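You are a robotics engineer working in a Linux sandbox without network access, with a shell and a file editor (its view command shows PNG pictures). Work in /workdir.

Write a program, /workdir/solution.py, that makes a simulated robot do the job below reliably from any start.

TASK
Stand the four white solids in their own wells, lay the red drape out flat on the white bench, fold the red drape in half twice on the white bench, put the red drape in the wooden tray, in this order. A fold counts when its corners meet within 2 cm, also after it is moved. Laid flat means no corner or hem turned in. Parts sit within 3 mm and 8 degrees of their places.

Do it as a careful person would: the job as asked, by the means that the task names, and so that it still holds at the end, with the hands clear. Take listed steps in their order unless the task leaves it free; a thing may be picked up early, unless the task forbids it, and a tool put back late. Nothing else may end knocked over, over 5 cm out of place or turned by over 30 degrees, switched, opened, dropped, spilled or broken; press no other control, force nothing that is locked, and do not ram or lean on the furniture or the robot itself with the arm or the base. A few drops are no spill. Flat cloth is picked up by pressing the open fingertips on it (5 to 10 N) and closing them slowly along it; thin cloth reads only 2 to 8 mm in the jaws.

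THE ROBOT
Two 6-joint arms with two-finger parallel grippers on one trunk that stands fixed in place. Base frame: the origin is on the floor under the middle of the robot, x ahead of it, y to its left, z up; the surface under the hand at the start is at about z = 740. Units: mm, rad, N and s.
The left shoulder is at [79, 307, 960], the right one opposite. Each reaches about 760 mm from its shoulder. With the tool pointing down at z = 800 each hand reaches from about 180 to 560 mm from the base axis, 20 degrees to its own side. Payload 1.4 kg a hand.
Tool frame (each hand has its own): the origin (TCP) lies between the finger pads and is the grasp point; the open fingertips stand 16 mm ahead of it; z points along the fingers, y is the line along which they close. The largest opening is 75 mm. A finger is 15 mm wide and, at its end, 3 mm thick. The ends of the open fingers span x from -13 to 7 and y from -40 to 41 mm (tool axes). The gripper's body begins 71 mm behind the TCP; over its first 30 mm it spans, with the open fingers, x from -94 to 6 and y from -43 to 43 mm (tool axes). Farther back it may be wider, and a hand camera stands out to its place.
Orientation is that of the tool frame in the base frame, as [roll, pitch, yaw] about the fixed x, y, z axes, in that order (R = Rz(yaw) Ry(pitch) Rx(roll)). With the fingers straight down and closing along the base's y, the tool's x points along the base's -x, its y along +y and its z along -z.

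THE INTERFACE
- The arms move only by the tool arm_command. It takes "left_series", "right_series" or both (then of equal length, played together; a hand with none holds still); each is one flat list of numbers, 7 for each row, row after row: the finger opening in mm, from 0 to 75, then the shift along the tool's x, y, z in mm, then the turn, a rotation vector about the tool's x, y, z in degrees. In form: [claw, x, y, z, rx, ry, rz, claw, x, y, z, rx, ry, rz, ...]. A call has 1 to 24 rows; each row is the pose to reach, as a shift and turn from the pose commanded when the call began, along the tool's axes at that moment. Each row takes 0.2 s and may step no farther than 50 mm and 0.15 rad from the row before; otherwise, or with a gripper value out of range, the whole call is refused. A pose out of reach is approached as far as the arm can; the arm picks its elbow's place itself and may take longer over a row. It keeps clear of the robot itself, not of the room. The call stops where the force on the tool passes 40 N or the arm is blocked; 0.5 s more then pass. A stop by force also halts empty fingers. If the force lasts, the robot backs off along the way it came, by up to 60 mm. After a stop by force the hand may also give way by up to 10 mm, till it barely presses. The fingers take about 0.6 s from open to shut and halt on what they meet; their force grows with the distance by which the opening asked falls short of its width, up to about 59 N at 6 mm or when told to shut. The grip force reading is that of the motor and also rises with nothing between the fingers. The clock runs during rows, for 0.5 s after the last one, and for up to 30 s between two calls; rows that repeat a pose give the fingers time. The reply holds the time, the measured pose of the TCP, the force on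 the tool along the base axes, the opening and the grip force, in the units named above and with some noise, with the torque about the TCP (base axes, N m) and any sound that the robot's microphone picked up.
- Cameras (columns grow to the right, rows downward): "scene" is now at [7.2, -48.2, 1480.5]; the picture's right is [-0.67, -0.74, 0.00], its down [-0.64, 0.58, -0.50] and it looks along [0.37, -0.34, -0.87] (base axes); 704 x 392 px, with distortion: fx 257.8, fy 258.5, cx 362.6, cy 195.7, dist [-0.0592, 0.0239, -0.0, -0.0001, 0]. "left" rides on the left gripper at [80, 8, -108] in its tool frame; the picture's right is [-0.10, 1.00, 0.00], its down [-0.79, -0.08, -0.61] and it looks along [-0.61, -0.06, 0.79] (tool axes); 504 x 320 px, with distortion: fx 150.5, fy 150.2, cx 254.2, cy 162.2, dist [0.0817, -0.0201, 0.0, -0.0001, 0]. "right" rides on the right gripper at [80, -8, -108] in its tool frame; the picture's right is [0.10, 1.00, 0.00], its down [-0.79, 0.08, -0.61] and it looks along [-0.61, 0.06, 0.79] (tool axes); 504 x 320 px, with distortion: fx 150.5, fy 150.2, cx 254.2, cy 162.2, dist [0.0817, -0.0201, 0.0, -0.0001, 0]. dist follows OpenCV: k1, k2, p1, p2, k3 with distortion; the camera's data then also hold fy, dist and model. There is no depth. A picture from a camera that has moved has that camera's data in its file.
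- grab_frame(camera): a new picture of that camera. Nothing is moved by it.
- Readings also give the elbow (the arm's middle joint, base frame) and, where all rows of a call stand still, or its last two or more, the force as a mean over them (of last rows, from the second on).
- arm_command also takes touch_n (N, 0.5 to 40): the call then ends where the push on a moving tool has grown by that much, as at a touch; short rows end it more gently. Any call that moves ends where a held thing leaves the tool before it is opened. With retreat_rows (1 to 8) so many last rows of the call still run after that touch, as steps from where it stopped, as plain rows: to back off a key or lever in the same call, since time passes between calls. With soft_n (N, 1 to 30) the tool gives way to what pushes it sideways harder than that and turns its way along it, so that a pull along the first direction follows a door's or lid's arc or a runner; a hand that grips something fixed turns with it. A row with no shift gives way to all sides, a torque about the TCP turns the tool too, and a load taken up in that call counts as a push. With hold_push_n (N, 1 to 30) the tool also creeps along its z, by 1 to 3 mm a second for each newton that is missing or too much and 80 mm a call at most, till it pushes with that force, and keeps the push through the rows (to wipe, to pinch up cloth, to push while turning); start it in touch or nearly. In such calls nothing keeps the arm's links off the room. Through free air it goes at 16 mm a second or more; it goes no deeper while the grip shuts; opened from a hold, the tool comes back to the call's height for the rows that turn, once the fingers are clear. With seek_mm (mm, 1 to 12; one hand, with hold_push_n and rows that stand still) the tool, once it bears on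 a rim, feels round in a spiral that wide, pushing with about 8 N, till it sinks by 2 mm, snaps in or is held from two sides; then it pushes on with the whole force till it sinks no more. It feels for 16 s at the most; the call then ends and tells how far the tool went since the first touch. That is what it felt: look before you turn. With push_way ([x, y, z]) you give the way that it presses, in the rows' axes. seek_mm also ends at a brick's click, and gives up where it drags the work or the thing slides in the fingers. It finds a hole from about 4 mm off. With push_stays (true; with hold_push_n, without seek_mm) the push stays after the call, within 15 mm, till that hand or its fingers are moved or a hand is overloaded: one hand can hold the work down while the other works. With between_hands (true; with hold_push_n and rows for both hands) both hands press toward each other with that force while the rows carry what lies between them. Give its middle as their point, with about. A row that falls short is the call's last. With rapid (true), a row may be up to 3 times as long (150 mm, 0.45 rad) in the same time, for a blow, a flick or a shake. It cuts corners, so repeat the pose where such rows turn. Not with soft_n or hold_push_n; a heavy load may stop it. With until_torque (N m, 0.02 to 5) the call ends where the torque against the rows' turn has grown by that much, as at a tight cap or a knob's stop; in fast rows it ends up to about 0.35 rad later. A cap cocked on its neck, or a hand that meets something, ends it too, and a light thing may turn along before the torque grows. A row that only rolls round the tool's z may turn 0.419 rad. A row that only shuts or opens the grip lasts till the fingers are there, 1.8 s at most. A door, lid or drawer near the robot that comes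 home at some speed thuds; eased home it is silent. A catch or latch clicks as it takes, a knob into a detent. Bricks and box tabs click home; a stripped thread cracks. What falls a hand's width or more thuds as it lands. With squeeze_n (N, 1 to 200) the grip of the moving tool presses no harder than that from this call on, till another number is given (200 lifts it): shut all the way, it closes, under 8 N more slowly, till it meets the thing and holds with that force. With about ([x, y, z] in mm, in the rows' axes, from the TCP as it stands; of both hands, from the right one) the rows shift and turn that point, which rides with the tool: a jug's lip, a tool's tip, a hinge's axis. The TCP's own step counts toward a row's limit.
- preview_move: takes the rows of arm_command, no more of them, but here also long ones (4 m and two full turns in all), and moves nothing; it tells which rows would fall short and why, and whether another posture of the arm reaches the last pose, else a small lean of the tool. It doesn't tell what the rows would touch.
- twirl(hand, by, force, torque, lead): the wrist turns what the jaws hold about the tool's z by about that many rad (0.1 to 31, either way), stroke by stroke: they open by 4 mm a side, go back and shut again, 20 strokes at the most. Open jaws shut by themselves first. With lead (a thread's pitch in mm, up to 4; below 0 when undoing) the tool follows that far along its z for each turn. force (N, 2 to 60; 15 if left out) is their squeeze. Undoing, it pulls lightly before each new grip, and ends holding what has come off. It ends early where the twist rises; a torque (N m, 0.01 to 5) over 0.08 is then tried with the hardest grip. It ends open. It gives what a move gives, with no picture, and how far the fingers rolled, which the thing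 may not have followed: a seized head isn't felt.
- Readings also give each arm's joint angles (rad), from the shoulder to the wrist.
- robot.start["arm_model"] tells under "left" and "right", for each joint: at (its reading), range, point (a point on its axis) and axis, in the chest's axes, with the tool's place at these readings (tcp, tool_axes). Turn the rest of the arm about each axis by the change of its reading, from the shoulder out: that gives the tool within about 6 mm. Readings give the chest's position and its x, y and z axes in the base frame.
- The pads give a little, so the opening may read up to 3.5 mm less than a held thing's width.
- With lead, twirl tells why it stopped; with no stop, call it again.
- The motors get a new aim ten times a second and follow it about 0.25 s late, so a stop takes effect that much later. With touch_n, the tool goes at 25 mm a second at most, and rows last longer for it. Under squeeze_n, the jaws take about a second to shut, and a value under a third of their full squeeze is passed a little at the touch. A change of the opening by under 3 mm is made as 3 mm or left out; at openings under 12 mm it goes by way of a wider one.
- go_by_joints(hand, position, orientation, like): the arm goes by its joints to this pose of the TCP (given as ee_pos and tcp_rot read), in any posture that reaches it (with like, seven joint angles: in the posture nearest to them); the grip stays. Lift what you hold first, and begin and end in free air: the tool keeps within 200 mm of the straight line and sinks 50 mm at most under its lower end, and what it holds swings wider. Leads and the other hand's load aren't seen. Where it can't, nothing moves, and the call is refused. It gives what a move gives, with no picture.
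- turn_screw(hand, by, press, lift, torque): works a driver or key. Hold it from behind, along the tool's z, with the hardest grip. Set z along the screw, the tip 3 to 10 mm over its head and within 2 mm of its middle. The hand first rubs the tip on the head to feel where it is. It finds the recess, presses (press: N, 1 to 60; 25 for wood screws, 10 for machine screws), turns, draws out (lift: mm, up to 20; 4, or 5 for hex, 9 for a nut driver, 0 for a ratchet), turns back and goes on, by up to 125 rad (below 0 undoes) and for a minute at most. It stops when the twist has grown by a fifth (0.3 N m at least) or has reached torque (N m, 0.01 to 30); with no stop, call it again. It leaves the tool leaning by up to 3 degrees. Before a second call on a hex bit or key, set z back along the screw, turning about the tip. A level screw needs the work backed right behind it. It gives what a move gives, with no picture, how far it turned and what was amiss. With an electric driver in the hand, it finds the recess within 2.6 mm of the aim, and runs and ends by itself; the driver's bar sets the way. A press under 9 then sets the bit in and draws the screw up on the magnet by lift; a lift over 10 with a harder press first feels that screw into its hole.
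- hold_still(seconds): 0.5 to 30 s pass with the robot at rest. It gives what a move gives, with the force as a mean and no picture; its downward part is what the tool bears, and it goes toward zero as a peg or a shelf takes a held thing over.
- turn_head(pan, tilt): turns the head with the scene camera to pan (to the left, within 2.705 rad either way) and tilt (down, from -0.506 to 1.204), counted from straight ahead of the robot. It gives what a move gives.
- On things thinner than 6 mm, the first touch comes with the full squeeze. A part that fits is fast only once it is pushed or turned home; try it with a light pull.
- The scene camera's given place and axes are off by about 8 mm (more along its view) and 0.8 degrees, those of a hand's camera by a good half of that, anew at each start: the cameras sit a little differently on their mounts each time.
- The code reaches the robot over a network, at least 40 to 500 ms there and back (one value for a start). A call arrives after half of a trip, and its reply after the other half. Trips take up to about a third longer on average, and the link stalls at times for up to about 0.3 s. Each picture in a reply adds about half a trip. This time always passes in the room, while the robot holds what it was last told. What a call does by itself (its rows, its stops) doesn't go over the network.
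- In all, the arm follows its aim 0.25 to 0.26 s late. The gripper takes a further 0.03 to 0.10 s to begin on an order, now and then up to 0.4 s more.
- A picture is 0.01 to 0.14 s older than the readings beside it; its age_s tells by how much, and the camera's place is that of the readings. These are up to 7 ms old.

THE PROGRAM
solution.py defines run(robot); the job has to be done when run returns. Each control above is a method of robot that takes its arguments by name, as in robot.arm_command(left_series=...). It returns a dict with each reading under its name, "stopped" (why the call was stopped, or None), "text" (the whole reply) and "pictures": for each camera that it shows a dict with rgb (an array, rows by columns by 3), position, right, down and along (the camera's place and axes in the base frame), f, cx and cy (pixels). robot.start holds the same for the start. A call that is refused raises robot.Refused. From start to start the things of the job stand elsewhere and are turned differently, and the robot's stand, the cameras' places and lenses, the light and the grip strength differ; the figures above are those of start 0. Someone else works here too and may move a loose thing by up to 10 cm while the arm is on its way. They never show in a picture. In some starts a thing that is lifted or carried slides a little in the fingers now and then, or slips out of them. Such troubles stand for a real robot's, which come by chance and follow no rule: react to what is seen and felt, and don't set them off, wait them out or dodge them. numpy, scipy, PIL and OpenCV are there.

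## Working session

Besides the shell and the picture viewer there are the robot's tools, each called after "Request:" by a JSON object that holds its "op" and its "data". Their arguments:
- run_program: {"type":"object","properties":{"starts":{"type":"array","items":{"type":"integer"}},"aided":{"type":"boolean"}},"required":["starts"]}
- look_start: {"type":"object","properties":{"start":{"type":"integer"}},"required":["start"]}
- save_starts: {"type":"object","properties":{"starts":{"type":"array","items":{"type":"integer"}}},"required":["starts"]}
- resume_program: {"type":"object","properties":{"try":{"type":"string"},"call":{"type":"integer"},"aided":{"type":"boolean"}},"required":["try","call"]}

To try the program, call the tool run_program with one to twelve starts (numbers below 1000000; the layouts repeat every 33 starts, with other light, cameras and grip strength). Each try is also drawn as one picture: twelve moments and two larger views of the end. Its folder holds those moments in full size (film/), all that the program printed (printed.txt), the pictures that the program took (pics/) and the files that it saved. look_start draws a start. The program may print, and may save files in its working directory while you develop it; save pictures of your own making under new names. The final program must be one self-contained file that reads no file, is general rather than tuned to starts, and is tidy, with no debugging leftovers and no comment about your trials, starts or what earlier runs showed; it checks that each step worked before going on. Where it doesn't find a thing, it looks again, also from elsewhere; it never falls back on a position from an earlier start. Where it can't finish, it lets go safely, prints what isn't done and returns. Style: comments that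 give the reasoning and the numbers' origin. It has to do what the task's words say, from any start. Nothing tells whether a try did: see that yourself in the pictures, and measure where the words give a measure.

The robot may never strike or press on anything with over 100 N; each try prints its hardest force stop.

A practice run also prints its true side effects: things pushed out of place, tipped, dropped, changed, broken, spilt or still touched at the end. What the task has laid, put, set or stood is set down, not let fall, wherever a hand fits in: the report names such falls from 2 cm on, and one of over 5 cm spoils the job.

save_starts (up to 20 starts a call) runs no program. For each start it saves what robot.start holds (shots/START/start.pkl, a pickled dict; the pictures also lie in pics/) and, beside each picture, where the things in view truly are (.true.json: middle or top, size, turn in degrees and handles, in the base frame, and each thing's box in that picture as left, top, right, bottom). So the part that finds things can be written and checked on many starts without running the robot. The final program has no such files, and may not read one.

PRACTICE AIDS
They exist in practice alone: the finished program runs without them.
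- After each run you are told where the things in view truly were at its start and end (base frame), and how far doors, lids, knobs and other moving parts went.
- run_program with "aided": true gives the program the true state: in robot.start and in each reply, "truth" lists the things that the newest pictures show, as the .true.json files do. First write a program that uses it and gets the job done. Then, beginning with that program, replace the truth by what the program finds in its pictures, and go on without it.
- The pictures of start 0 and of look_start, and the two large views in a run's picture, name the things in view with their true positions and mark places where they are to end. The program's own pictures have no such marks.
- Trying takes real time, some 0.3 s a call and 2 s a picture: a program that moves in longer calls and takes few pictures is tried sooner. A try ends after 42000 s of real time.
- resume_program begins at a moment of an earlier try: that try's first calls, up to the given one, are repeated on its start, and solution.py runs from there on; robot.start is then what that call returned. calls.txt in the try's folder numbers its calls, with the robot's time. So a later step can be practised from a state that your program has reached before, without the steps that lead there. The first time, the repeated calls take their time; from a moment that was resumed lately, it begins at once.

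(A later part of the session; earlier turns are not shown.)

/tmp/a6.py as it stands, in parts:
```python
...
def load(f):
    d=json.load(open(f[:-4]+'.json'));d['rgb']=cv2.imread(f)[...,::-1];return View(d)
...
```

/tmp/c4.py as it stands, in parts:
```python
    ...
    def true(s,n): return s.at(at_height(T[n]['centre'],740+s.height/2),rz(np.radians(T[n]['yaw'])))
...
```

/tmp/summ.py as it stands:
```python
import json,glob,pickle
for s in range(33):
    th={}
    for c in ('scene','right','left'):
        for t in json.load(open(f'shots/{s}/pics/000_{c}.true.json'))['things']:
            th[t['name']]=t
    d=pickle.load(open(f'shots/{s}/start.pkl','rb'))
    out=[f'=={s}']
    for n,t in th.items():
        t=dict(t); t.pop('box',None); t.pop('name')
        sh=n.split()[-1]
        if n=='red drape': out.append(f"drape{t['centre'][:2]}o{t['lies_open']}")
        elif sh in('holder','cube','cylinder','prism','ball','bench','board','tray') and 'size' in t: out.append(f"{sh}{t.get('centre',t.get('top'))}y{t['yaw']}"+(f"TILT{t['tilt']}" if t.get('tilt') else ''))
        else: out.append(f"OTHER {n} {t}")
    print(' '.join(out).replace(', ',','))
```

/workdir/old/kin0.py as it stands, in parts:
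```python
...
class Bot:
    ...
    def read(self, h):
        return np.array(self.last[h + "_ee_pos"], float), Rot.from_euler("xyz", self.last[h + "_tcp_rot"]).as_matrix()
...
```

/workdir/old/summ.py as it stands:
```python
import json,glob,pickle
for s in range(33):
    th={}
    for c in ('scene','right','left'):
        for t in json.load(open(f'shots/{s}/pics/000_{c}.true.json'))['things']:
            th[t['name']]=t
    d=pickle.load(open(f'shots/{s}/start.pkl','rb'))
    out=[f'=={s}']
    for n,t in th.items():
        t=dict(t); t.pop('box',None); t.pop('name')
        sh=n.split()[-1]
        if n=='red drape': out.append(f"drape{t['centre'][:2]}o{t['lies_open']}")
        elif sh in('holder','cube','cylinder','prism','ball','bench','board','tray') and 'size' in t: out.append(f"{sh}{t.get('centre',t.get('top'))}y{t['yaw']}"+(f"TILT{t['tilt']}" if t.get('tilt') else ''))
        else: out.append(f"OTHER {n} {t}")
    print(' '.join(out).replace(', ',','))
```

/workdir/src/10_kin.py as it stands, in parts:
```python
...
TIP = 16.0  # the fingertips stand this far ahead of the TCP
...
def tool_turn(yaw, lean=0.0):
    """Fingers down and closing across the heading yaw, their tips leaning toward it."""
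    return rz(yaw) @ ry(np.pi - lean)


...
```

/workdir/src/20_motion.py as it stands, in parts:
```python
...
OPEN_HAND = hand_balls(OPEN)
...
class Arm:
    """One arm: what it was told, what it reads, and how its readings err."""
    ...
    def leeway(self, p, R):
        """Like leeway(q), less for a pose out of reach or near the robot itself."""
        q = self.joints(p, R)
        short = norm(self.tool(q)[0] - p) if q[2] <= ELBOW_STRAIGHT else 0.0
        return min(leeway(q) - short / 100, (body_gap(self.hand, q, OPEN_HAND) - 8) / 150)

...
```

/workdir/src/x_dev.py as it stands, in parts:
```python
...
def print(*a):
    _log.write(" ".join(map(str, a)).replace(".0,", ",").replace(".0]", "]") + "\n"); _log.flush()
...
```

```bash
cd /workdir && ls shots | tr '\n' ' '; ls shots/1 shots/1/pics; python3 -c "
import json,glob
f=glob.glob('shots/1/pics/*scene*.true.json')[0]
d=json.load(open(f))
for t in (d if isinstance(d,list) else d.get('things',d)): print(t)
"; python3 old/summ.py | head -40
```

```text
0 1 10 11 12 13 14 15 16 17 18 19 2 20 21 22 23 24 25 26 27 28 29 3 30 31 32 4 5 6 7 8 9 shots/1:
pics
start.pkl

shots/1/pics:
000_left.json
000_left.png
000_left.true.json
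000_right.json
000_right.png
000_right.true.json
000_scene.json
000_scene.png
000_scene.true.json
{'name': 'wooden holder', 'centre': [511.0, 524.0, 752.0], 'size': [150.0, 150.0, 24.0], 'yaw': 50.0, 'tilt': 0, 'foot_top_z': [740.0, 764.0], 'box': [208, 109, 270, 163]}
{'name': 'white cube', 'centre': [234.0, 455.0, 770.0], 'size': [44.0, 44.0, 44.0], 'yaw': -93.0, 'tilt': 0, 'foot_top_z': [748.0, 792.0], 'box': [211, 201, 238, 224]}
{'name': 'white cylinder', 'centre': [388.0, 456.0, 764.0], 'size': [48.0, 48.0, 70.0], 'yaw': -86.0, 'tilt': 90, 'foot_top_z': [730.0, 797.0], 'box': [232, 153, 255, 181]}
{'name': 'white six-sided prism', 'centre': [321.0, 588.0, 776.0], 'size': [51.0, 44.0, 62.0], 'yaw': -102.0, 'tilt': 14, 'foot_top_z': [739.0, 813.0], 'box': [180, 166, 208, 190]}
{'name': 'white ball', 'centre': [238.0, 539.0, 774.0], 'size': [48.0, 48.0, 48.0], 'yaw': -93.0, 'tilt': 0, 'foot_top_z': [750.0, 798.0], 'box': [189, 197, 208, 214]}
{'name': 'red drape', 'centre': [443.0, 166.0, 758.0], 'corners': [[356.0, 99.0, 745.0], [497.0, 45.0, 747.0], [508.0, 243.0, 756.0], [377.0, 268.0, 745.0]], 'top_z': 811.0, 'own_corners': [[483.0, 195.0, 740.0], [377.0, 268.0, 745.0], [440.0, 133.0, 741.0], [558.0, 116.0, 741.0]], 'lies_open': 0.23, 'box': [302, 140, 370, 196]}
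{'name': 'drape tray', 'top': [326.0, -211.0, 745.0], 'size': [270.0, 270.0], 'yaw': -95.0}
{'name': 'parts board', 'centre': [276.0, 494.0, 747.0], 'size': [160.0, 150.0, 14.0], 'yaw': -93.0, 'tilt': 0, 'foot_top_z': [740.0, 754.0], 'box': [187, 174, 256, 229]}
{'name': 'wooden tray', 'centre': [326.0, -211.0, 754.0], 'size': [280.0, 280.0, 28.0], 'yaw': -95.0, 'tilt': 0, 'foot_top_z': [740.0, 768.0], 'box': [402, 167, 506, 278]}
==0 holder[661.0,-84.0,752.0]y-14.0 cube[446.0,107.0,770.0]y-65.0 cylinder[517.0,72.0,783.0]y-159.0 prism[587.0,165.0,779.0]y-21.0 ball[507.0,202.0,774.0]y-136.0 drape[317.0,-185.0]o0.23 bench[450.0,-252.0,740.0]y45.0 board[504.0,144.0,747.0]y-136.0 tray[86.0,-474.0,754.0]y-145.0
==1 holder[511.0,524.0,752.0]y50.0 cube[234.0,455.0,770.0]y-93.0 cylinder[388.0,456.0,764.0]y-86.0TILT90 prism[321.0,588.0,776.0]y-102.0TILT14 ball[238.0,539.0,774.0]y-93.0 drape[443.0,166.0]o0.23 tray[326.0,-211.0,745.0]y-95.0 board[276.0,494.0,747.0]y-93.0 tray[326.0,-211.0,754.0]y-95.0
==2 holder[477.0,643.0,752.0]y172.0 cube[232.0,491.0,770.0]y-103.0 cylinder[347.0,537.0,780.0]y-168.0TILT15 prism[307.0,627.0,776.0]y104.0TILT15 ball[220.0,584.0,774.0]y-98.0 drape[452.0,211.0]o0.22 bench[496.0,240.0,740.0]y90.0 tray[363.0,-4.0,745.0]y-81.0 tray[363.0,-4.0,754.0]y-81.0 board[254.0,537.0,747.0]y-98.0
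==3 holder[518.0,488.0,752.0]y123.0 cube[228.0,381.0,770.0]y-77.0 cylinder[336.0,376.0,783.0]y109.0 prism[278.0,503.0,779.0]y-68.0 ball[209.0,463.0,774.0]y-77.0 drape[380.0,122.0]o0.25 bench[496.0,140.0,740.0]y90.0 tray[343.0,-281.0,745.0]y-92.0 board[257.0,431.0,747.0]y-77.0 tray[343.0,-281.0,754.0]y-92.0
==4 holder[675.0,-124.0,752.0]y-144.0 cube[500.0,125.0,770.0]y-140.0 cylinder[552.0,65.0,783.0]y-140.0 prism[616.0,119.0,779.0]y-140.0 ball[564.0,180.0,774.0]y-140.0 drape[442.0,-210.0]o0.24 bench[485.0,-287.0,740.0]y45.0 tray[97.0,-487.0,754.0]y-133.0
==5 holder[525.0,409.0,752.0]y157.0 cube[226.0,429.0,770.0]y-84.0 cylinder[306.0,437.0,783.0]y-84.0 prism[318.0,531.0,779.0]y-72.0 ball[217.0,512.0,774.0]y-84.0 drape[380.0,161.0]o0.23 bench[496.0,140.0,740.0]y90.0 tray[319.0,-105.0,745.0]y-96.0 tray[319.0,-105.0,754.0]y-96.0 board[261.0,475.0,747.0]y-84.0
==6 holder[494.0,431.0,752.0]y-25.0 cube[221.0,424.0,770.0]y-101.0 cylinder[289.0,375.0,783.0]y150.0 prism[345.0,509.0,779.0]y170.0 ball[238.0,506.0,774.0]y-101.0 drape[393.0,151.0]o0.22 bench[496.0,140.0,740.0]y90.0 tray[375.0,-179.0,745.0]y-82.0 board[269.0,457.0,747.0]y-101.0 tray[375.0,-179.0,754.0]y-82.0
==7 holder[627.0,-114.0,752.0]y38.0 cube[450.0,145.0,770.0]y-162.0 cylinder[475.0,69.0,783.0]y-162.0 prism[555.0,95.0,779.0]y-162.0 ball[530.0,171.0,774.0]y-162.0 drape[311.0,-259.0]o0.24 bench[414.0,-287.0,740.0]y45.0 tray[82.0,-457.0,754.0]y-147.0 board[502.0,120.0,747.0]y-162.0
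==8 holder[496.0,481.0,752.0]y59.0 cube[223.0,565.0,770.0]y-101.0 cylinder[326.0,507.0,783.0]y50.0 prism[317.0,632.0,779.0]y-101.0 ball[239.0,647.0,774.0]y-101.0 drape[423.0,198.0]o0.2 tray[358.0,-39.0,745.0]y-81.0 tray[358.0,-39.0,754.0]y-81.0 board[270.0,598.0,747.0]y-101.0
==9 holder[477.0,417.0,752.0]y-177.0 cube[301.0,442.0,770.0]y-180.0 cylinder[270.0,332.0,764.0]y174.0TILT90 prism[282.0,503.0,779.0]y-89.0 ball[202.0,502.0,774.0]y-89.0 drape[388.0,149.0]o0.22 bench[496.0,140.0,740.0]y90.0 tray[376.0,-105.0,745.0]y-85.0 tray[376.0,-105.0,754.0]y-85.0 board[242.0,460.0,747.0]y-89.0
==10 holder[518.0,482.0,752.0]y-74.0 cube[252.0,510.0,770.0]y-114.0 cylinder[325.0,478.0,783.0]y-114.0 prism[331.0,599.0,779.0]y-84.0 ball[183.0,595.0,764.0]y-114.0 drape[355.0,187.0]o0.24 bench[496.0,190.0,740.0]y90.0 tray[387.0,-94.0,745.0]y-81.0 board[305.0,532.0,747.0]y-114.0 tray[387.0,-94.0,754.0]y-81.0
==11 holder[488.0,548.0,752.0]y-85.0 cube[242.0,462.0,768.0]y-160.0TILT14 cylinder[314.0,492.0,783.0]y-144.0 prism[353.0,572.0,776.0]y12.0TILT15 ball[222.0,594.0,774.0]y-88.0 drape[423.0,275.0]o0.21 bench[496.0,240.0,740.0]y90.0 tray[355.0,-187.0,745.0]y-96.0 board[263.0,554.0,747.0]y-88.0 tray[355.0,-187.0,754.0]y-96.0
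==12 holder[694.0,-7.0,752.0]y-88.0 cube[471.0,70.0,770.0]y42.0 cylinder[548.0,86.0,783.0]y43.0 prism[617.0,148.0,776.0]y62.0TILT17 ball[525.0,169.0,774.0]y-136.0 drape[408.0,-255.0]o0.25 bench[485.0,-287.0,740.0]y45.0 tray[138.0,-466.0,754.0]y-143.0 board[523.0,111.0,747.0]y-136.0
==13 holder[520.0,469.0,752.0]y-16.0 cube[220.0,420.0,770.0]y-90.0 cylinder[300.0,421.0,783.0]y-90.0 prism[321.0,556.0,776.0]y-94.0TILT16 ball[219.0,504.0,774.0]y-90.0 drape[450.0,168.0]o0.24 tray[337.0,-213.0,745.0]y-81.0 board[259.0,462.0,747.0]y-90.0 tray[337.0,-213.0,754.0]y-81.0
==14 holder[497.0,415.0,752.0]y-136.0 cube[238.0,416.0,770.0]y-89.0 cylinder[307.0,362.0,780.0]y14.0TILT15 prism[333.0,531.0,779.0]y101.0 ball[236.0,500.0,774.0]y-89.0 drape[458.0,135.0]o0.21 tray[330.0,-174.0,745.0]y-79.0 board[277.0,458.0,747.0]y-89.0 tray[330.0,-174.0,754.0]y-79.0
==15 holder[507.0,439.0,752.0]y53.0 cube[227.0,448.0,770.0]y-78.0 cylinder[305.0,464.0,783.0]y-78.0 prism[288.0,546.0,779.0]y-78.0 ball[210.0,530.0,774.0]y-78.0 drape[419.0,212.0]o0.22 tray[359.0,-166.0,745.0]y-107.0 tray[359.0,-166.0,754.0]y-107.0 board[258.0,497.0,747.0]y-78.0
==16 holder[631.0,-21.0,752.0]y172.0 cube[394.0,101.0,770.0]y-137.0 cylinder[422.0,34.0,783.0]y-104.0 prism[490.0,91.0,779.0]y-134.0 ball[455.0,159.0,774.0]y-137.0 drape[338.0,-218.0]o0.25 bench[414.0,-287.0,740.0]y45.0 board[452.0,101.0,747.0]y-137.0 tray[46.0,-465.0,754.0]y-122.0
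==17 holder[519.0,490.0,752.0]y-80.0 cube[237.0,444.0,770.0]y-16.0 cylinder[310.0,382.0,780.0]y-139.0TILT15 prism[355.0,456.0,776.0]y164.0TILT13 ball[346.0,527.0,772.0]y-108.0 drape[449.0,74.0]o0.21 bench[496.0,140.0,740.0]y90.0 tray[364.0,-207.0,745.0]y-72.0 board[268.0,490.0,747.0]y-102.0 tray[364.0,-207.0,754.0]y-72.0
==18 holder[511.0,462.0,752.0]y-76.0 cube[238.0,426.0,770.0]y-97.0 cylinder[315.0,430.0,783.0]y41.0 prism[346.0,511.0,779.0]y51.0 ball[191.0,599.0,764.0]y53.0 drape[382.0,139.0]o0.22 bench[496.0,190.0,740.0]y90.0 tray[371.0,-126.0,745.0]y-88.0 tray[371.0,-126.0,754.0]y-88.0 board[282.0,463.0,747.0]y-97.0
==19 holder[459.0,532.0,752.0]y-99.0 cube[215.0,409.0,770.0]y-93.0 cylinder[295.0,404.0,783.0]y-93.0 prism[299.0,508.0,779.0]y129.0 ball[220.0,493.0,774.0]y-93.0 drape[421.0,164.0]o0.22 bench[496.0,140.0,740.0]y90.0 tray[342.0,-145.0,745.0]y-87.0 board[257.0,448.0,747.0]y-93.0 tray[342.0,-145.0,754.0]y-87.0
==20 holder[631.0,-84.0,752.0]y132.0 cube[442.0,113.0,770.0]y-123.0 cylinder[521.0,65.0,783.0]y-149.0 prism[581.0,191.0,775.0]y76.0TILT13 ball[487.0,184.0,774.0]y-123.0 drape[388.0,-148.0]o0.23 bench[450.0,-252.0,740.0]y45.0 tray[120.0,-465.0,754.0]y-136.0 board[498.0,127.0,747.0]y-123.0
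==21 holder[526.0,472.0,752.0]y-5.0 cube[250.0,425.0,770.0]y-76.0 cylinder[328.0,444.0,783.0]y-76.0 prism[300.0,514.0,779.0]y-121.0 ball[230.0,506.0,774.0]y-76.0 drape[376.0,95.0]o0.23 bench[496.0,140.0,740.0]y90.0 tray[385.0,-135.0,745.0]y-86.0 board[279.0,475.0,747.0]y-76.0 tray[385.0,-135.0,754.0]y-86.0
==22 holder[509.0,375.0,752.0]y46.0 cube[259.0,423.0,770.0]y-74.0 cylinder[346.0,413.0,783.0]y-16.0 prism[315.0,492.0,779.0]y1.0 ball[216.0,537.0,772.0]y27.0 drape[343.0,108.0]o0.2 bench[496.0,140.0,740.0]y90.0 tray[378.0,-130.0,745.0]y-105.0 board[286.0,475.0,747.0]y-74.0 tray[378.0,-130.0,754.0]y-105.0
==23 holder[517.0,447.0,752.0]y69.0 cube[240.0,467.0,770.0]y-31.0 cylinder[323.0,466.0,783.0]y-126.0 prism[340.0,559.0,779.0]y-58.0 ball[235.0,555.0,774.0]y-98.0 drape[447.0,237.0]o0.25 bench[496.0,190.0,740.0]y90.0 tray[411.0,-214.0,745.0]y-92.0 board[269.0,508.0,747.0]y-98.0 tray[411.0,-214.0,754.0]y-92.0
==24 holder[662.0,-125.0,752.0]y-28.0 cube[512.0,66.0,770.0]y73.0 cylinder[580.0,27.0,783.0]y-96.0 prism[602.0,104.0,779.0]y-24.0 ball[491.0,-37.0,764.0]y113.0 drape[409.0,-275.0]o0.23 bench[450.0,-323.0,740.0]y45.0 tray[93.0,-464.0,754.0]y-133.0 board[532.0,65.0,747.0]y-121.0
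==25 holder[505.0,603.0,752.0]y-71.0 cube[228.0,540.0,770.0]y-98.0 cylinder[324.0,528.0,783.0]y-11.0 prism[328.0,617.0,779.0]y-44.0 ball[239.0,623.0,774.0]y-98.0 drape[363.0,263.0]o0.22 bench[496.0,240.0,740.0]y90.0 tray[343.0,-56.0,745.0]y-91.0 tray[343.0,-56.0,754.0]y-91.0 board[273.0,576.0,747.0]y-98.0
==26 holder[496.0,465.0,752.0]y37.0 cube[216.0,437.0,770.0]y-90.0 cylinder[281.0,382.0,780.0]y-80.0TILT15 prism[324.0,530.0,779.0]y24.0 ball[243.0,544.0,772.0]y99.0 drape[384.0,79.0]o0.27 bench[496.0,140.0,740.0]y90.0 tray[307.0,-171.0,745.0]y-89.0 board[256.0,479.0,747.0]y-90.0 tray[307.0,-171.0,754.0]y-89.0
==27 holder[492.0,620.0,752.0]y-178.0 cube[268.0,480.0,770.0]y-72.0 cylinder[348.0,473.0,783.0]y-85.0 prism[323.0,639.0,777.0]y-28.0TILT18 ball[223.0,642.0,764.0]y-3.0 drape[432.0,277.0]o0.24 bench[496.0,240.0,740.0]y90.0 tray[358.0,-75.0,745.0]y-76.0 board[293.0,532.0,747.0]y-72.0 tray[358.0,-75.0,754.0]y-76.0
==28 holder[498.0,574.0,752.0]y113.0 cube[210.0,527.0,770.0]y-96.0 cylinder[292.0,491.0,783.0]y-55.0 prism[298.0,639.0,779.0]y33.0 ball[219.0,610.0,774.0]y-96.0 drape[466.0,222.0]o0.22 tray[325.0,-75.0,745.0]y-89.0 board[254.0,564.0,747.0]y-96.0 tray[325.0,-75.0,754.0]y-89.0
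==29 holder[514.0,439.0,752.0]y97.0 cube[220.0,383.0,770.0]y-83.0 cylinder[300.0,415.0,783.0]y70.0 prism[287.0,520.0,779.0]y4.0 ball[209.0,504.0,774.0]y-93.0 drape[389.0,144.0]o0.23 bench[496.0,140.0,740.0]y90.0 tray[384.0,-134.0,745.0]y-79.0 board[247.0,460.0,747.0]y-93.0 tray[384.0,-134.0,754.0]y-79.0
==30 holder[551.0,-160.0,752.0]y-169.0 cube[384.0,70.0,770.0]y-134.0 cylinder[426.0,-7.0,783.0]y73.0 prism[500.0,75.0,779.0]y-134.0 ball[442.0,131.0,774.0]y-134.0 drape[341.0,-213.0]o0.21 bench[379.0,-322.0,740.0]y45.0 tray[26.0,-510.0,745.0]y-137.0 board[442.0,73.0,747.0]y-134.0 tray[26.0,-510.0,754.0]y-137.0
==31 holder[516.0,392.0,752.0]y34.0 cube[209.0,425.0,770.0]y-90.0 cylinder[288.0,409.0,783.0]y-105.0 prism[275.0,517.0,779.0]y13.0 ball[208.0,509.0,774.0]y-90.0 drape[417.0,179.0]o0.26 bench[496.0,140.0,740.0]y90.0 tray[397.0,-151.0,745.0]y-85.0 board[249.0,467.0,747.0]y-90.0 tray[397.0,-151.0,754.0]y-85.0
==32 holder[523.0,378.0,752.0]y64.0 cube[263.0,403.0,770.0]y-81.0 cylinder[402.0,421.0,764.0]y93.0TILT90 prism[287.0,518.0,779.0]y-104.0 ball[199.0,544.0,772.0]y17.0 drape[367.0,82.0]o0.23 bench[496.0,140.0,740.0]y90.0 tray[327.0,-269.0,745.0]y-89.0 board[273.0,470.0,747.0]y-90.0 tray[327.0,-269.0,754.0]y-89.0
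```

```bash
cd /workdir && cat > /tmp/d.py <<'E'
import json,glob,cv2,numpy as np
ims=[]
for s in range(33):
    f=glob.glob('shots/%d/pics/*scene*.true.json'%s)[0]
    d=json.load(open(f)); d=d if isinstance(d,list) else d['things']
    t=[t for t in d if t['name']=='red drape'][0]
    im=cv2.imread(f.replace('.true.json','.png'))
    b=t['box']; cx,cy=(b[0]+b[2])//2,(b[1]+b[3])//2
    c=cv2.resize(im[cy-55:cy+55,cx-60:cx+60],None,fx=2,fy=2,interpolation=cv2.INTER_CUBIC)
    cv2.putText(c,str(s),(3,14),0,0.5,(0,0,0),1)
    ims.append(c)
while len(ims)%7: ims.append(0*ims[0])
cv2.imwrite('v/drapes.png',np.vstack([np.hstack(ims[i:i+7]) for i in range(0,len(ims),7)]))
E
python3 /tmp/d.py; ls runs | head -60 | tr '\n' ' '; du -sh runs; nproc; free -g
```

```text
002_start1 004_start3 005_start3 005_start34 005_start40 005_start45 006_start3 006_start34 007_start3 008_start3 008_start36 008_start69 009_start3 009_start36 010_start3 011_start3 012_start0 012_start1 012_start11 012_start12 012_start17 012_start18 012_start2 012_start24 012_start27 012_start30 012_start32 012_start9 013_start0 013_start1 013_start11 013_start17 013_start18 013_start2 013_start27 013_start32 013_start9 014_start22 014_start38 014_start64 014_start9 015_start21 015_start3 015_start4 016_start21 017_start4 018_start21 019_start21 019_start4 020_start21 020_start4 021_start1 021_start21 022_start1 022_start2 022_start21 023_start12 023_start2 023_start27 023_start4 1.1G	runs
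2
               total        used        free      shared  buff/cache   available
Mem:               3           0           3           0           0           3
Swap:              0           0           0
```

View /workdir/v/drapes.png

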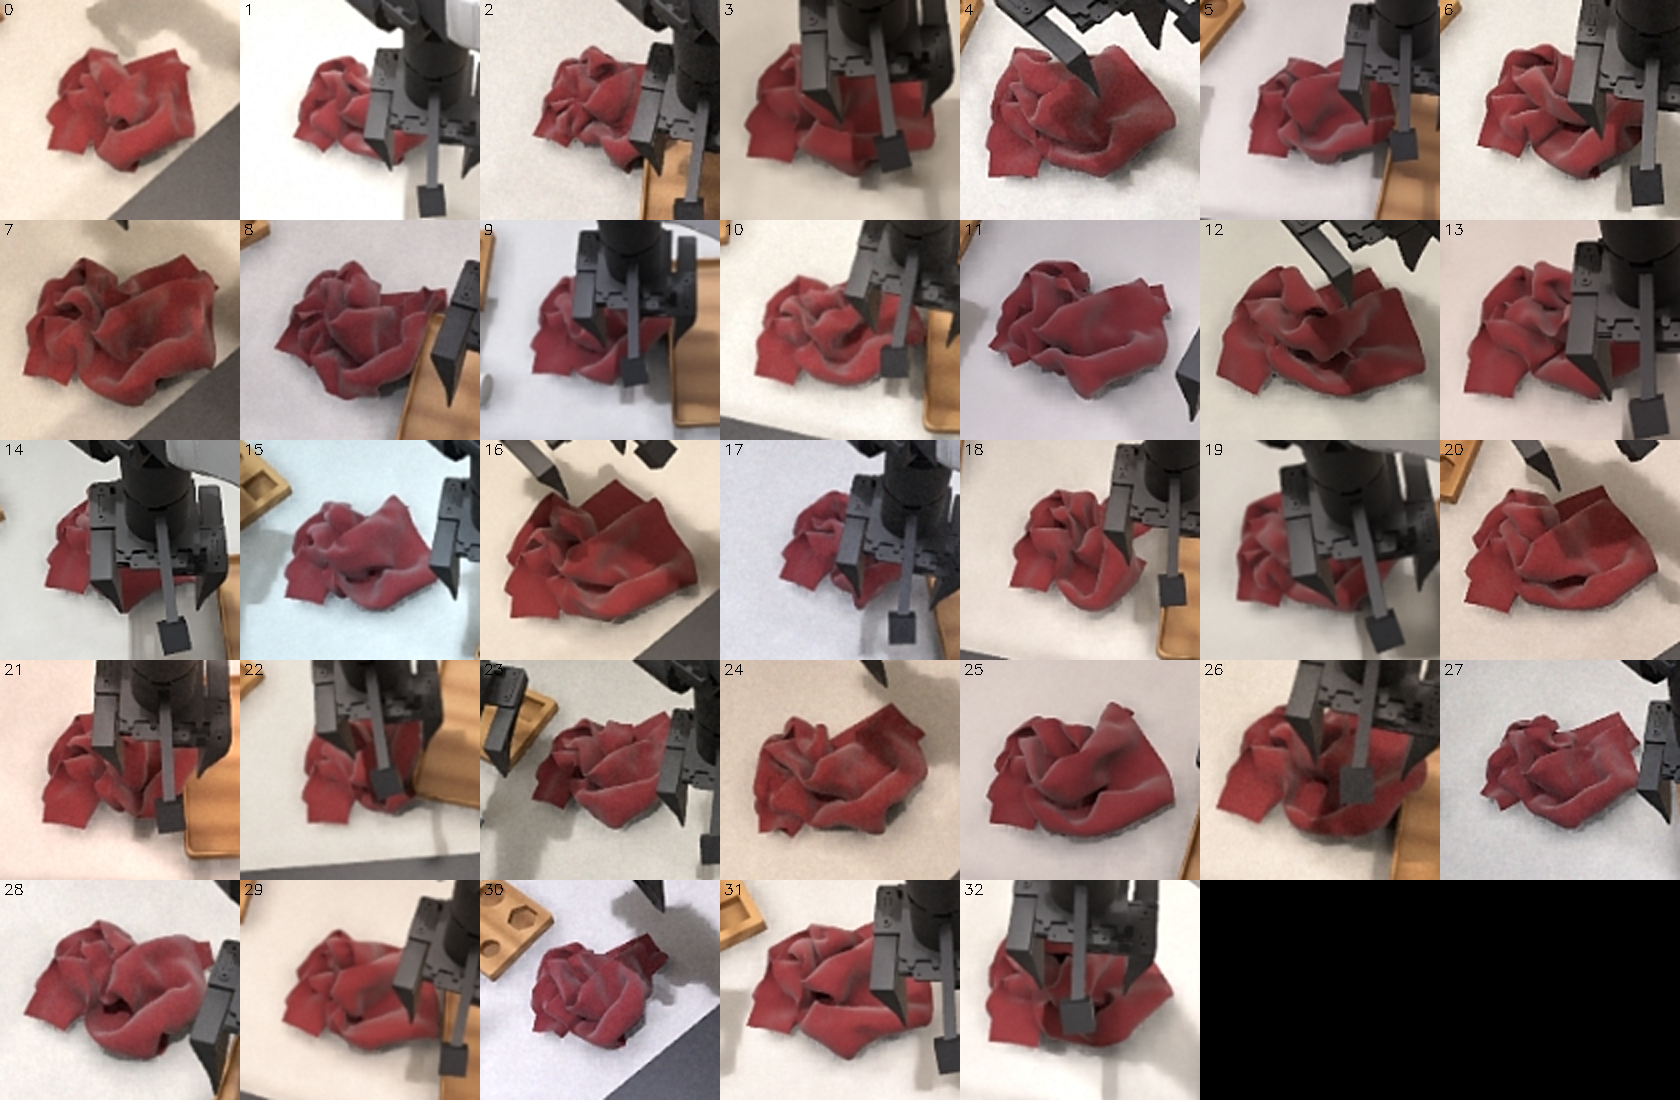

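```bash
cd /workdir; for r in 008_start3 009_start3 010_start3 011_start3; do echo == $r; ls runs/$r runs/$r/pics | tr '\n' ' '; cat runs/$r/log.txt 2>/dev/null | cut -c1-260 | head -30; done; cat tools/mont.py tools/crop.py; ls old
```

```text
== 008_start3
runs/008_start3: calls.txt film film.png log.txt pics printed.txt solution.py  runs/008_start3/pics: 000_left.json 000_left.png 000_right.json 000_right.png 000_scene.json 000_scene.png 005_scene.json 005_scene.png 011_right.json 011_right.png 014_right.json 014_right.png 016_right.json 016_right.png 019_scene.json 019_scene.png 025_left.json 025_left.png 028_left.json 028_left.png 030_left.json 030_left.png 031_scene.json 031_scene.png 034_scene.json 034_scene.png 036_scene.json 036_scene.png 038_scene.json 038_scene.png 040_scene.json 040_scene.png 044_left.json 044_left.png 045_right.json 045_right.png 046_scene.json 046_scene.png   leeway 0.15 0.17
start t 5.6 real 4 ([[412, 154, 741], [303, 226, 741], [370, 54, 741], [491, 42, 741]], 0.25, 808.0) [([249, 448, 979], 75.0), ([246, -353, 979], 75.0)]
turn 0.1 1.5253541103936528 0.5
 before [-0.3  3.   4.7] [1.4 1.3 4.8]
 pressed [-0.5  3.1  3.6] [ 0.3 -0.5 -0.1  0.1 -0.1  0. ] [ 3.1  1.  10. ]
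 shut [-2.3  4.5  2.1] 0.0 [1.4 0.1 9.5]
one t 25.4 real 59 ([[412, 154, 741], [303, 226, 741], [370, 52, 741], [506, 43, 741]], 0.27, 808.0) [([249, 448, 978], 75.0), ([478, -64, 797], 0.0)]
turn 0.2 -0.7746458896063471 0.0
 before [-3.6  0.5  0.9] [0.  0.7 5.6]
 pressed [-3.8  0.1  0.4] [-0.  -0.3  0.1  0.8 -0.7 -0.4] [0.  0.1 8.8]
 shut [-3.6  0.7  0.3] 1.6 [-0.5  0.6 10.2]
both t 40.7 real 130 ([[412, 155, 741], [327, 224, 795], [370, 52, 741], [507, 43, 741]], 0.26, 800.0) [([330, 198, 797], 1.6), ([477, -65, 798], 0.0)]
  leeway 0.49 0.46
up t 44.5 real 159 ([[408, 273, 741], [387, 270, 1018], [387, 97, 741], [501, 36, 741]], 0.24, 1021.0) [([401, 249, 1029], 1.6), ([400, -49, 1031], 0.0)]
  leeway 0.36 0.43
wide400 t 48.4 real 171 ([[404, 313, 742], [385, 321, 1037], [397, 162, 741], [490, 55, 741]], 0.25, 1040.0) [([399, 299, 1048], 1.6), ([401, -99, 1049], 0.0)]
  leeway 0.34 0.43
wide440 t 50.4 real 184 ([[400, 314, 743], [385, 341, 1036], [401, 196, 741], [487, 73, 741]], 0.25, 1039.0) [([399, 319, 1047], 1.6), ([401, -119, 1049], 0.0)]
  leeway 0.32 0.42
wide470 t 52.1 real 195 ([[401, 318, 743], [386, 357, 1037], [406, 215, 741], [484, 87, 741]], 0.24, 1040.0) [([400, 335, 1048], 1.6), ([402, -134, 1051], 0.0)]
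  leeway 0.41 0.37
  leeway 0.50 0.42
laid t 59.1 real 231 ([[401, 319, 741], [261, 350, 825], [421, 206, 741], [484, 86, 741]], 0.27, 825.0) [([275, 325, 829], 1.6), ([279, -123, 829], 0.0)]
== 009_start3
runs/009_start3: calls.txt film film.png log.txt pics printed.txt solution.py  runs/009_start3/pics: 000_left.json 000_left.png 000_right.json 000_right.png 000_scene.json 000_scene.png 005_scene.json 005_scene.png 011_right.json 011_right.png 014_right.json 014_right.png 016_right.json 016_right.png 018_scene.json 018_scene.png 024_left.json 024_left.png 027_left.json 027_left.png 029_left.json 029_left.png 030_scene.json 030_scene.png 033_scene.json 033_scene.png 035_scene.json 035_scene.png 037_scene.json 037_scene.png 039_scene.json 039_scene.png 043_left.json 043_left.png 044_right.json 044_right.png 045_scene.json 045_scene.png   leeway 0.15 0.17
start t 5.6 real 5 ([[412, 154, 741], [303, 226, 741], [370, 54, 741], [491, 42, 741]], 0.25, 808.0) [([248, 448, 980], 75.0), ([246, -353, 979], 75.0)]
turn 0.1 1.5253541103936528 0.5
 before [0.5 1.  6. ] [ 0.1 -0.2  5.1]
 pressed [0.1 0.9 4.9] [ 0.  -0.6 -0.2  0.7 -0.1 -0.1] [-0.1 -2.5  9.8]
 shut [-3.8  4.1  2.5] 8.2 [-1.2 -1.4  9.2]
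one t 34.5 real 140 ([[412, 154, 741], [304, 226, 741], [391, 27, 741], [584, -46, 741]], 0.38, 802.0) [([249, 448, 978], 75.0), ([482, -63, 797], 8.1)]
turn 0.2 0 0.0
 before [-4.7 -1.5  2.1] [0.2 1.8 7.3]
 pressed [-4.7 -1.3  1.6] [ 0.1 -0.5  0.2  1.  -0.6  0.1] [-0.3  0.7  9.3]
 shut [-4.1 -6.6  0.7] 3.9 [ 1.2 -0.3 10.1]
both t 55.1 real 208 ([[414, 156, 741], [309, 200, 781], [391, 26, 741], [584, -47, 741]], 0.38, 807.0) [([322, 199, 796], 2.1), ([480, -64, 798], 8.1)]
  leeway 0.49 0.46
up t 58.8 real 222 ([[429, 111, 741], [395, 253, 1011], [394, 18, 836], [373, -75, 908]], 0.18, 1053.0) [([402, 249, 1029], 2.1), ([400, -50, 1030], 8.1)]
  leeway 0.36 0.43
wide400 t 62.6 real 230 ([[398, 126, 741], [394, 302, 1031], [358, 42, 897], [370, -122, 930]], 0.19, 1074.0) [([400, 297, 1048], 2.1), ([402, -97, 1050], 8.1)]
  leeway 0.34 0.43
wide440 t 64.7 real 236 ([[411, 122, 753], [391, 313, 1030], [357, 45, 929], [373, -138, 932]], 0.2, 1077.0) [([398, 309, 1048], 2.1), ([400, -109, 1052], 8.1)]
  leeway 0.32 0.42
wide470 t 66.6 real 241 ([[415, 117, 763], [388, 318, 1029], [359, 46, 942], [376, -143, 932]], 0.2, 1078.0) [([395, 316, 1048], 2.1), ([399, -115, 1053], 8.2)]
  leeway 0.41 0.37
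  leeway 0.50 0.42
laid t 73.6 real 267 ([[482, 186, 741], [266, 320, 812], [280, 41, 741], [357, -151, 783]], 0.48, 852.0) [([275, 313, 828], 2.1), ([284, -109, 831], 8.2)]
== 010_start3
runs/010_start3: calls.txt film film.png log.txt pics printed.txt solution.py  runs/010_start3/pics: 054_scene.json 054_scene.png 062_right.json 062_right.png 065_right.json 065_right.png 067_right.json 067_right.png 068_scene.json 068_scene.png 071_scene.json 071_scene.png 073_scene.json 073_scene.png 078_left.json 078_left.png 079_right.json 079_right.png 080_scene.json 080_scene.png 083_left.json 083_left.png 084_right.json 084_right.png 085_scene.json 085_scene.png 087_scene.json 087_scene.png   leeway 0.45 0.83
released t 83.2 real 270 ([[486, 191, 741], [247, 311, 774], [283, 45, 741], [322, -140, 770]], 0.54, 807.0) [([256, 302, 790], 2.1), ([298, -151, 918], 69.9)]
turn -0.075 1.1054764785501576 0.0
 before [-100.2 -123.2    3.1] [-1.3 -2.8 12.3]
 pressed [ -99.9 -123.1    2.5] [ 0.1 -2.8  4.6  4.2 -0.1 -0.6] [-2.5 -3.7 16.1]
 shut [-103.1 -120.6    2.1] 3.6 [-0.8  0.3 15.6]
got t 112.0 real 378 ([[499, 177, 741], [245, 310, 772], [283, 46, 741], [326, -140, 768]], 0.53, 805.0) [([254, 301, 789], 2.1), ([358, 61, 766], 1.7)]
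  leeway 0.42 0.08
  leeway 0.44 0.23
up t 118.4 real 398 ([[388, -56, 973], [393, 258, 1081], [401, 213, 844], [390, -102, 873]], 0.15, 1130.0) [([398, 258, 1099], 2.1), ([400, -52, 1102], 1.7)]
  leeway 0.32 -0.07
out t 121.1 real 407 ([[520, -49, 908], [535, 250, 1061], [542, 223, 814], [498, -114, 815]], 0.16, 1109.0) [([540, 254, 1078], 2.1), ([525, -63, 1041], 1.7)]
  leeway 0.43 0.20
  leeway 0.74 0.55
  leeway 0.56 0.78
laid t 129.7 real 440 ([[352, -36, 746], [238, 260, 750], [441, 227, 741], [416, -143, 742]], 0.48, 776.0) [([250, 259, 765], 2.1), ([253, -55, 766], 1.7)]
  leeway 0.54 0.51
open t 135.8 real 455 ([[349, -44, 745], [234, 272, 741], [438, 221, 741], [416, -143, 742]], 0.5, 771.0) [([249, 272, 902], 60.1), ([246, -74, 900], 59.5)]
  leeway 0.22 0.21
away t 140.2 real 458 ([[349, -44, 745], [234, 272, 741], [438, 221, 741], [416, -143, 742]], 0.5, 771.0) [([251, 451, 979], 60.1), ([248, -352, 978], 59.5)]
== 011_start3
runs/011_start3: calls.txt film film.png log.txt pics printed.txt solution.py  runs/011_start3/pics: 094_scene.json 094_scene.png 100_right.json 100_right.png 103_right.json 103_right.png 105_right.json 105_right.png 111_left.json 111_left.png 113_left.json 113_left.png 115_left.json 115_left.png 117_scene.json 117_scene.png 119_scene.json 119_scene.png 121_scene.json 121_scene.png 125_left.json 125_left.png 126_right.json 126_right.png 127_scene.json 127_scene.png 130_left.json 130_left.png 131_right.json 131_right.png 132_scene.json 132_scene.png 134_scene.json 134_scene.png begin t 142.1 real 221 ([[349, -44, 745], [234, 272, 741], [438, 221, 741], [416, -143, 742]], 0.5, 771.0) [([251, 451, 979], 60.1), ([248, -352, 978], 59.5)]
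turn 0.2 1.57 0.0
 before [-4.8  2.5 -0.9] [1.2 1.1 5.2]
 pressed [-5.1  2.6 -1.3] [ 0.4 -0.1  0.2  0.5 -0.9 -0.1] [2.8 2.5 9.5]
 shut [-9.   0.3 -2. ] 3.0 [1.1 1.1 9.4]
turn 0.2 0 0.0
 before [-2.  -2.3  0.9] [0.2 0.2 6.4]
 pressed [-2.1 -2.2  0.6] [ 0.4 -0.  -0.3  0.8 -0.   0.2] [ 2.5 -0.4  9.6]
 shut [-2.  -6.4 -0.2] 0.0 [ 0.8 -0.7  8.9]
got t 179.6 real 394 ([[375, -36, 756], [222, 267, 741], [433, 246, 741], [408, -128, 789]], 0.46, 800.0) [([416, 199, 795], 0.0), ([394, -114, 798], 2.9)]
  leeway 0.57 0.49
up t 183.6 real 409 ([[430, -109, 748], [353, 69, 742], [397, -73, 779], [400, -90, 1073]], 0.14, 1105.0) [([402, 261, 1091], 0.0), ([398, -81, 1090], 2.9)]
  leeway 0.42 0.19
out t 186.1 real 418 ([[505, -113, 741], [364, 56, 741], [565, -74, 741], [544, -97, 1031]], 0.21, 1063.0) [([536, 276, 1044], 0.0), ([542, -87, 1048], 2.9)]
  leeway 0.51 0.33
  leeway 0.74 0.60
  leeway 0.55 0.81
laid t 194.2 real 448 ([[416, -115, 741], [341, 72, 741], [558, -83, 741], [265, -100, 756]], 0.3, 794.0) [([246, 276, 764], 0.0), ([250, -86, 765], 2.9)]
  leeway 0.54 0.52
open t 199.8 real 461 ([[416, -115, 740], [341, 72, 741], [557, -84, 741], [298, -92, 751]], 0.3, 792.0) [([252, 285, 900], 60.1), ([250, -95, 900], 59.9)]
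  leeway 0.22 0.21
away t 205.3 real 464 ([[416, -115, 740], [341, 72, 741], [557, -84, 741], [298, -92, 751]], 0.3, 792.0) [([249, 449, 980], 60.1), ([247, -353, 979], 59.9)]
#!/usr/bin/env python3
"""mont.py out cols scale files... : a labelled montage"""
import sys,cv2,numpy as np,os
def mont(ims,cols,scale=1.0,labels=None):
    out=[]
    H=max(i.shape[0] for i in ims);W=max(i.shape[1] for i in ims)
    for k,im in enumerate(ims):
        if im.ndim==2: im=cv2.cvtColor(im,cv2.COLOR_GRAY2BGR)
        c=np.zeros((H,W,3),np.uint8);c[:im.shape[0],:im.shape[1]]=im
        if scale!=1: c=cv2.resize(c,None,fx=scale,fy=scale,interpolation=cv2.INTER_CUBIC if scale>1 else cv2.INTER_AREA)
        if labels: cv2.putText(c,labels[k],(4,14),0,0.45,(0,0,0),3);cv2.putText(c,labels[k],(4,14),0,0.45,(0,255,0),1)
        out.append(c)
    while len(out)%cols: out.append(np.zeros_like(out[0]))
    return np.vstack([np.hstack(out[i:i+cols]) for i in range(0,len(out),cols)])
if __name__=='__main__':
    fs=sys.argv[4:]
    cv2.imwrite(sys.argv[1],mont([cv2.imread(f) for f in fs],int(sys.argv[2]),float(sys.argv[3]),[f.replace('runs/','').replace('pics/','')[-34:] for f in fs]))
#!/usr/bin/env python3
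"""crop.py out cols scale x0 y0 x1 y1 files"""
import sys,cv2
from mont import mont
a=sys.argv;x0,y0,x1,y1=map(int,a[4:8]);fs=a[8:]
cv2.imwrite(a[1],mont([cv2.imread(f)[y0:y1,x0:x1] for f in fs],int(a[2]),float(a[3]),[f.replace('runs/','').replace('pics/','')[-30:] for f in fs]))
a2.py
a3.py
a4.py
a5.py
e1.py
e2.py
e3.py
kin0.py
summ.py
vis0.py
x_cloth1.py
x_solids.py
x_survey.py
x_touch.py
```

```bash
cd /workdir && python3 tools/crop.py v/a.png 4 1.3 200 60 520 300 runs/009_start3/pics/0{18,30,33,39,45}_scene.png runs/010_start3/pics/0{54,71,87}_scene.png runs/011_start3/pics/1{17,19,27,34}_scene.png
```

```text
(no output)
```

View /workdir/v/a.png

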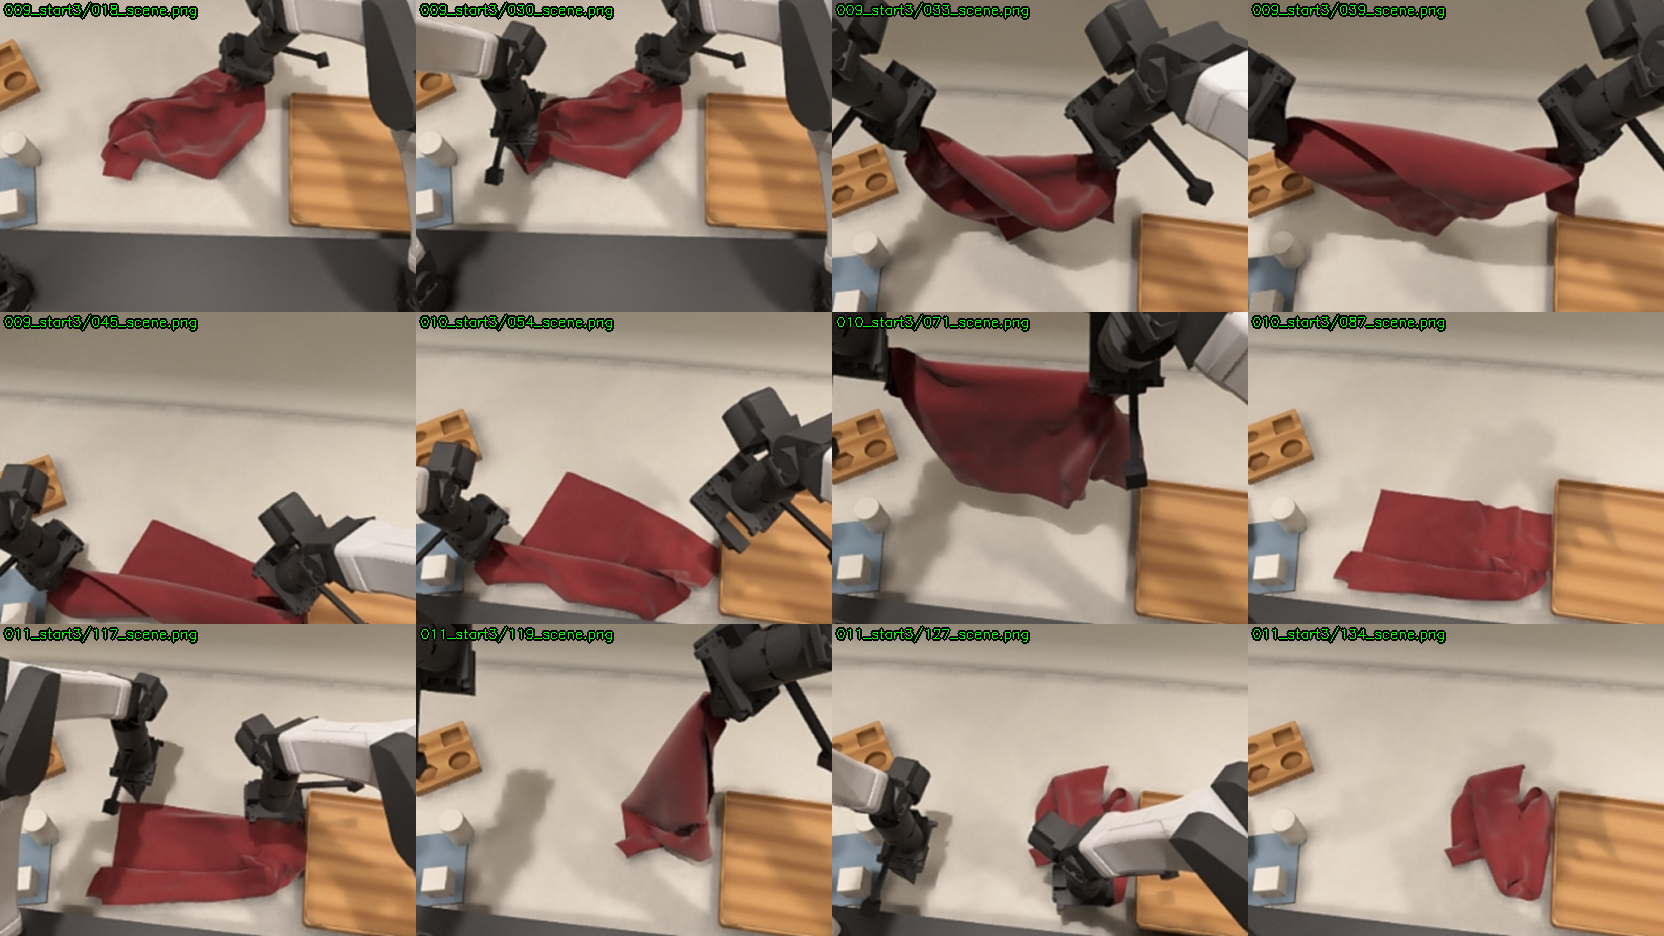

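```bash
cd /workdir && export OMP_NUM_THREADS=1 && cat > /tmp/reach.py <<'E'
exec(open('/workdir/tools/lib.py').read())
st=pickle.load(open('shots/3/start.pkl','rb'))
L=Arm('left',st)
for name,yaws in (('close along y',(0,np.pi)),('close along x',(np.pi/2,-np.pi/2))):
    print(name,' (least lean with leeway>0.06; + = tips toward yaw; * = flipped)')
    print('     ',' '.join('%5d'%y for y in range(350,-351,-50)))
    for x in (720,690,660,630,600,570,500,400,300,260,230,210,190,170):
        row=[]
        for y in range(350,-351,-50):
            best=None
            for lean in sorted(np.radians(np.arange(-65,66,5)),key=abs):
                for k,yaw in enumerate(yaws):
                    R=tool_turn(yaw,lean); p=np.array([x,y,740.])-TIP*R[:,2]
                    c=p+OPEN_HAND[:,:3]@R.T
                    if L.leeway(p,R)>0.06 and (c[:,2]-OPEN_HAND[:,3])[12:].min()>742 and best is None: best='%4d%s'%(round(np.degrees(lean)),' *'[k])
            row.append(best or '    .')
        print('%5d'%x,' '.join(row))
E
python3 /tmp/reach.py; cat /tmp/pl.py | head -30
```

```text
close along y  (least lean with leeway>0.06; + = tips toward yaw; * = flipped)
        350   300   250   200   150   100    50     0   -50  -100  -150  -200  -250  -300  -350
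  720   40    40    40    45    45      .     .     .     .     .     .     .     .     .     .
  690   35    35    35    35    40    45      .     .     .     .     .     .     .     .     .
  660   30    30    30    30    35    35    40      .     .     .     .     .     .     .     .
  630   20    20    20    25    25    30    35    40      .     .     .     .     .     .     .
  600   15    15    15    15    20    25    30    35    45      .     .     .     .     .     .
  570   10    10    10    10    15    15    20    30    35    45      .     .     .     .     .
  500    0     0     0     0     0     0     5    15    20    30    45      .     .     .     .
  400    0     0     0     0     0     0     0     0     0    10    25    45      .     .     .
  300    0     0     0     0     0     0     0     0     0     0     0*   -5*     .     .     .
  260  -10   -10   -10   -10   -10   -10   -10   -10     0*    0*    0*    0*     .     .     .
  230  -20   -20   -20   -20   -20   -20   -20   -20   -20   -20    20*     .     .     .     .
  210  -30   -30   -30   -30   -30   -30   -30   -30   -30   -30      .     .     .     .     .
  190  -35   -35   -35   -35   -35   -35   -35   -35   -35   -35      .     .     .     .     .
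  170     .     .     .     .     .     .     .     .     .     .     .     .     .     .     .
close along x  (least lean with leeway>0.06; + = tips toward yaw; * = flipped)
        350   300   250   200   150   100    50     0   -50  -100  -150  -200  -250  -300  -350
  720     .     .     .     .     .     .     .     .     .     .     .     .     .     .     .
  690     .     .     .     .     .     .     .     .     .     .     .     .     .     .     .
  660     .     .     .     .     .     .     .     .     .     .     .     .     .     .     .
  630     .     .     .     .     .     .     .     .     .     .     .     .     .     .     .
  600     .     .     .     .     .     .     .     .     .     .     .     .     .     .     .
  570    0     0     0     0     0    -5   -15   -25      .     .     .     .     .     .     .
  500    0     0     0     0     0     0     0*   15*   25*   35*   45*     .     .     .     .
  400    0     0     0     0     0     0*    0*    0*    0*   10*   20*   30*   45*     .     .
  300    0     0     0     0     0     0*    0*    0*    0*    0*    5*   20*   30*   40*     .
  260    0     0     0     0     0*    0*    0*    0*    0*    0*    5*   15*   25*   35*     .
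  230    0     0     0     0     0*    0*    0*    0*    0*    0*    0*   10*   25*   35*   45*
  210    0     0     0     0     0*    0*    0*    0*    0*    0*    0*     .     .     .     .
  190     .     .     .     .     .     .     .     .     .     .     .     .     .     .     .
  170     .     .     .     .     .     .     .     .     .     .     .     .     .     .     .
exec(open('/workdir/tools/lib.py').read())
class R0: pass
def truth(s):
    th={}
    for c in ('scene','right','left'):
        for t in json.load(open(f'shots/{s}/pics/000_{c}.true.json'))['things']: th[t['name']]=t
    return th
def cell_of(s):
    r=R0(); r.start=pickle.load(open(f'shots/{s}/start.pkl','rb')); c=Cell(r); T=truth(s)
    f=lambda sh,n: sh.at(at_height(T[n]['centre'],sh.p[2]),rz(np.radians(T[n]['yaw']))) if n in T else None
    c.holder,c.tray,c.board=f(HOLDER,'wooden holder'),f(TRAY,'wooden tray'),f(BOARD,'parts board')
    b=T.get('white bench',dict(top=[496,190,740],yaw=90)); c.bench=BENCH.at(b['top'],rz(np.radians(b['yaw']-90)))
    c.heap=Prism('heap',24,230,70).at(at_height(T['red drape']['centre'],775))
    for sh in SOLIDS:
        t=T.get('white '+sh.name)
        if t: c.solids[sh.name]=sh.at(t['centre'],rz(np.radians(t['yaw']))@rx(np.radians(t['tilt'] if sh is not BALL else 0)))
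    return c
if __name__=='__main__':
  for s in range(33):
    c=cell_of(s); S=Seating(c); out=[]; t0=time.time()
    for sh in SOLIDS:
        g=seated_pose(sh,c.holder)
        put=max(S.easiest(a,g,l,10)[0] for a in c.arms for l in ([0] if sh is BALL else LEANS[11:]))
        if sh.name in c.solids:
            e,a,l,st,en=S.plan(c.solids[sh.name],g); out.append('%s %5.2f/%5.2f %s%3d'%(sh.name[:3],e,put,a.hand[0],np.degrees(l)))
        else: out.append('%s   -  /%5.2f     '%(sh.name[:3],put))
        c.solids[sh.name]=g
    print('%2d'%s,' | '.join(out),'%.0fs'%(time.time()-t0))
```

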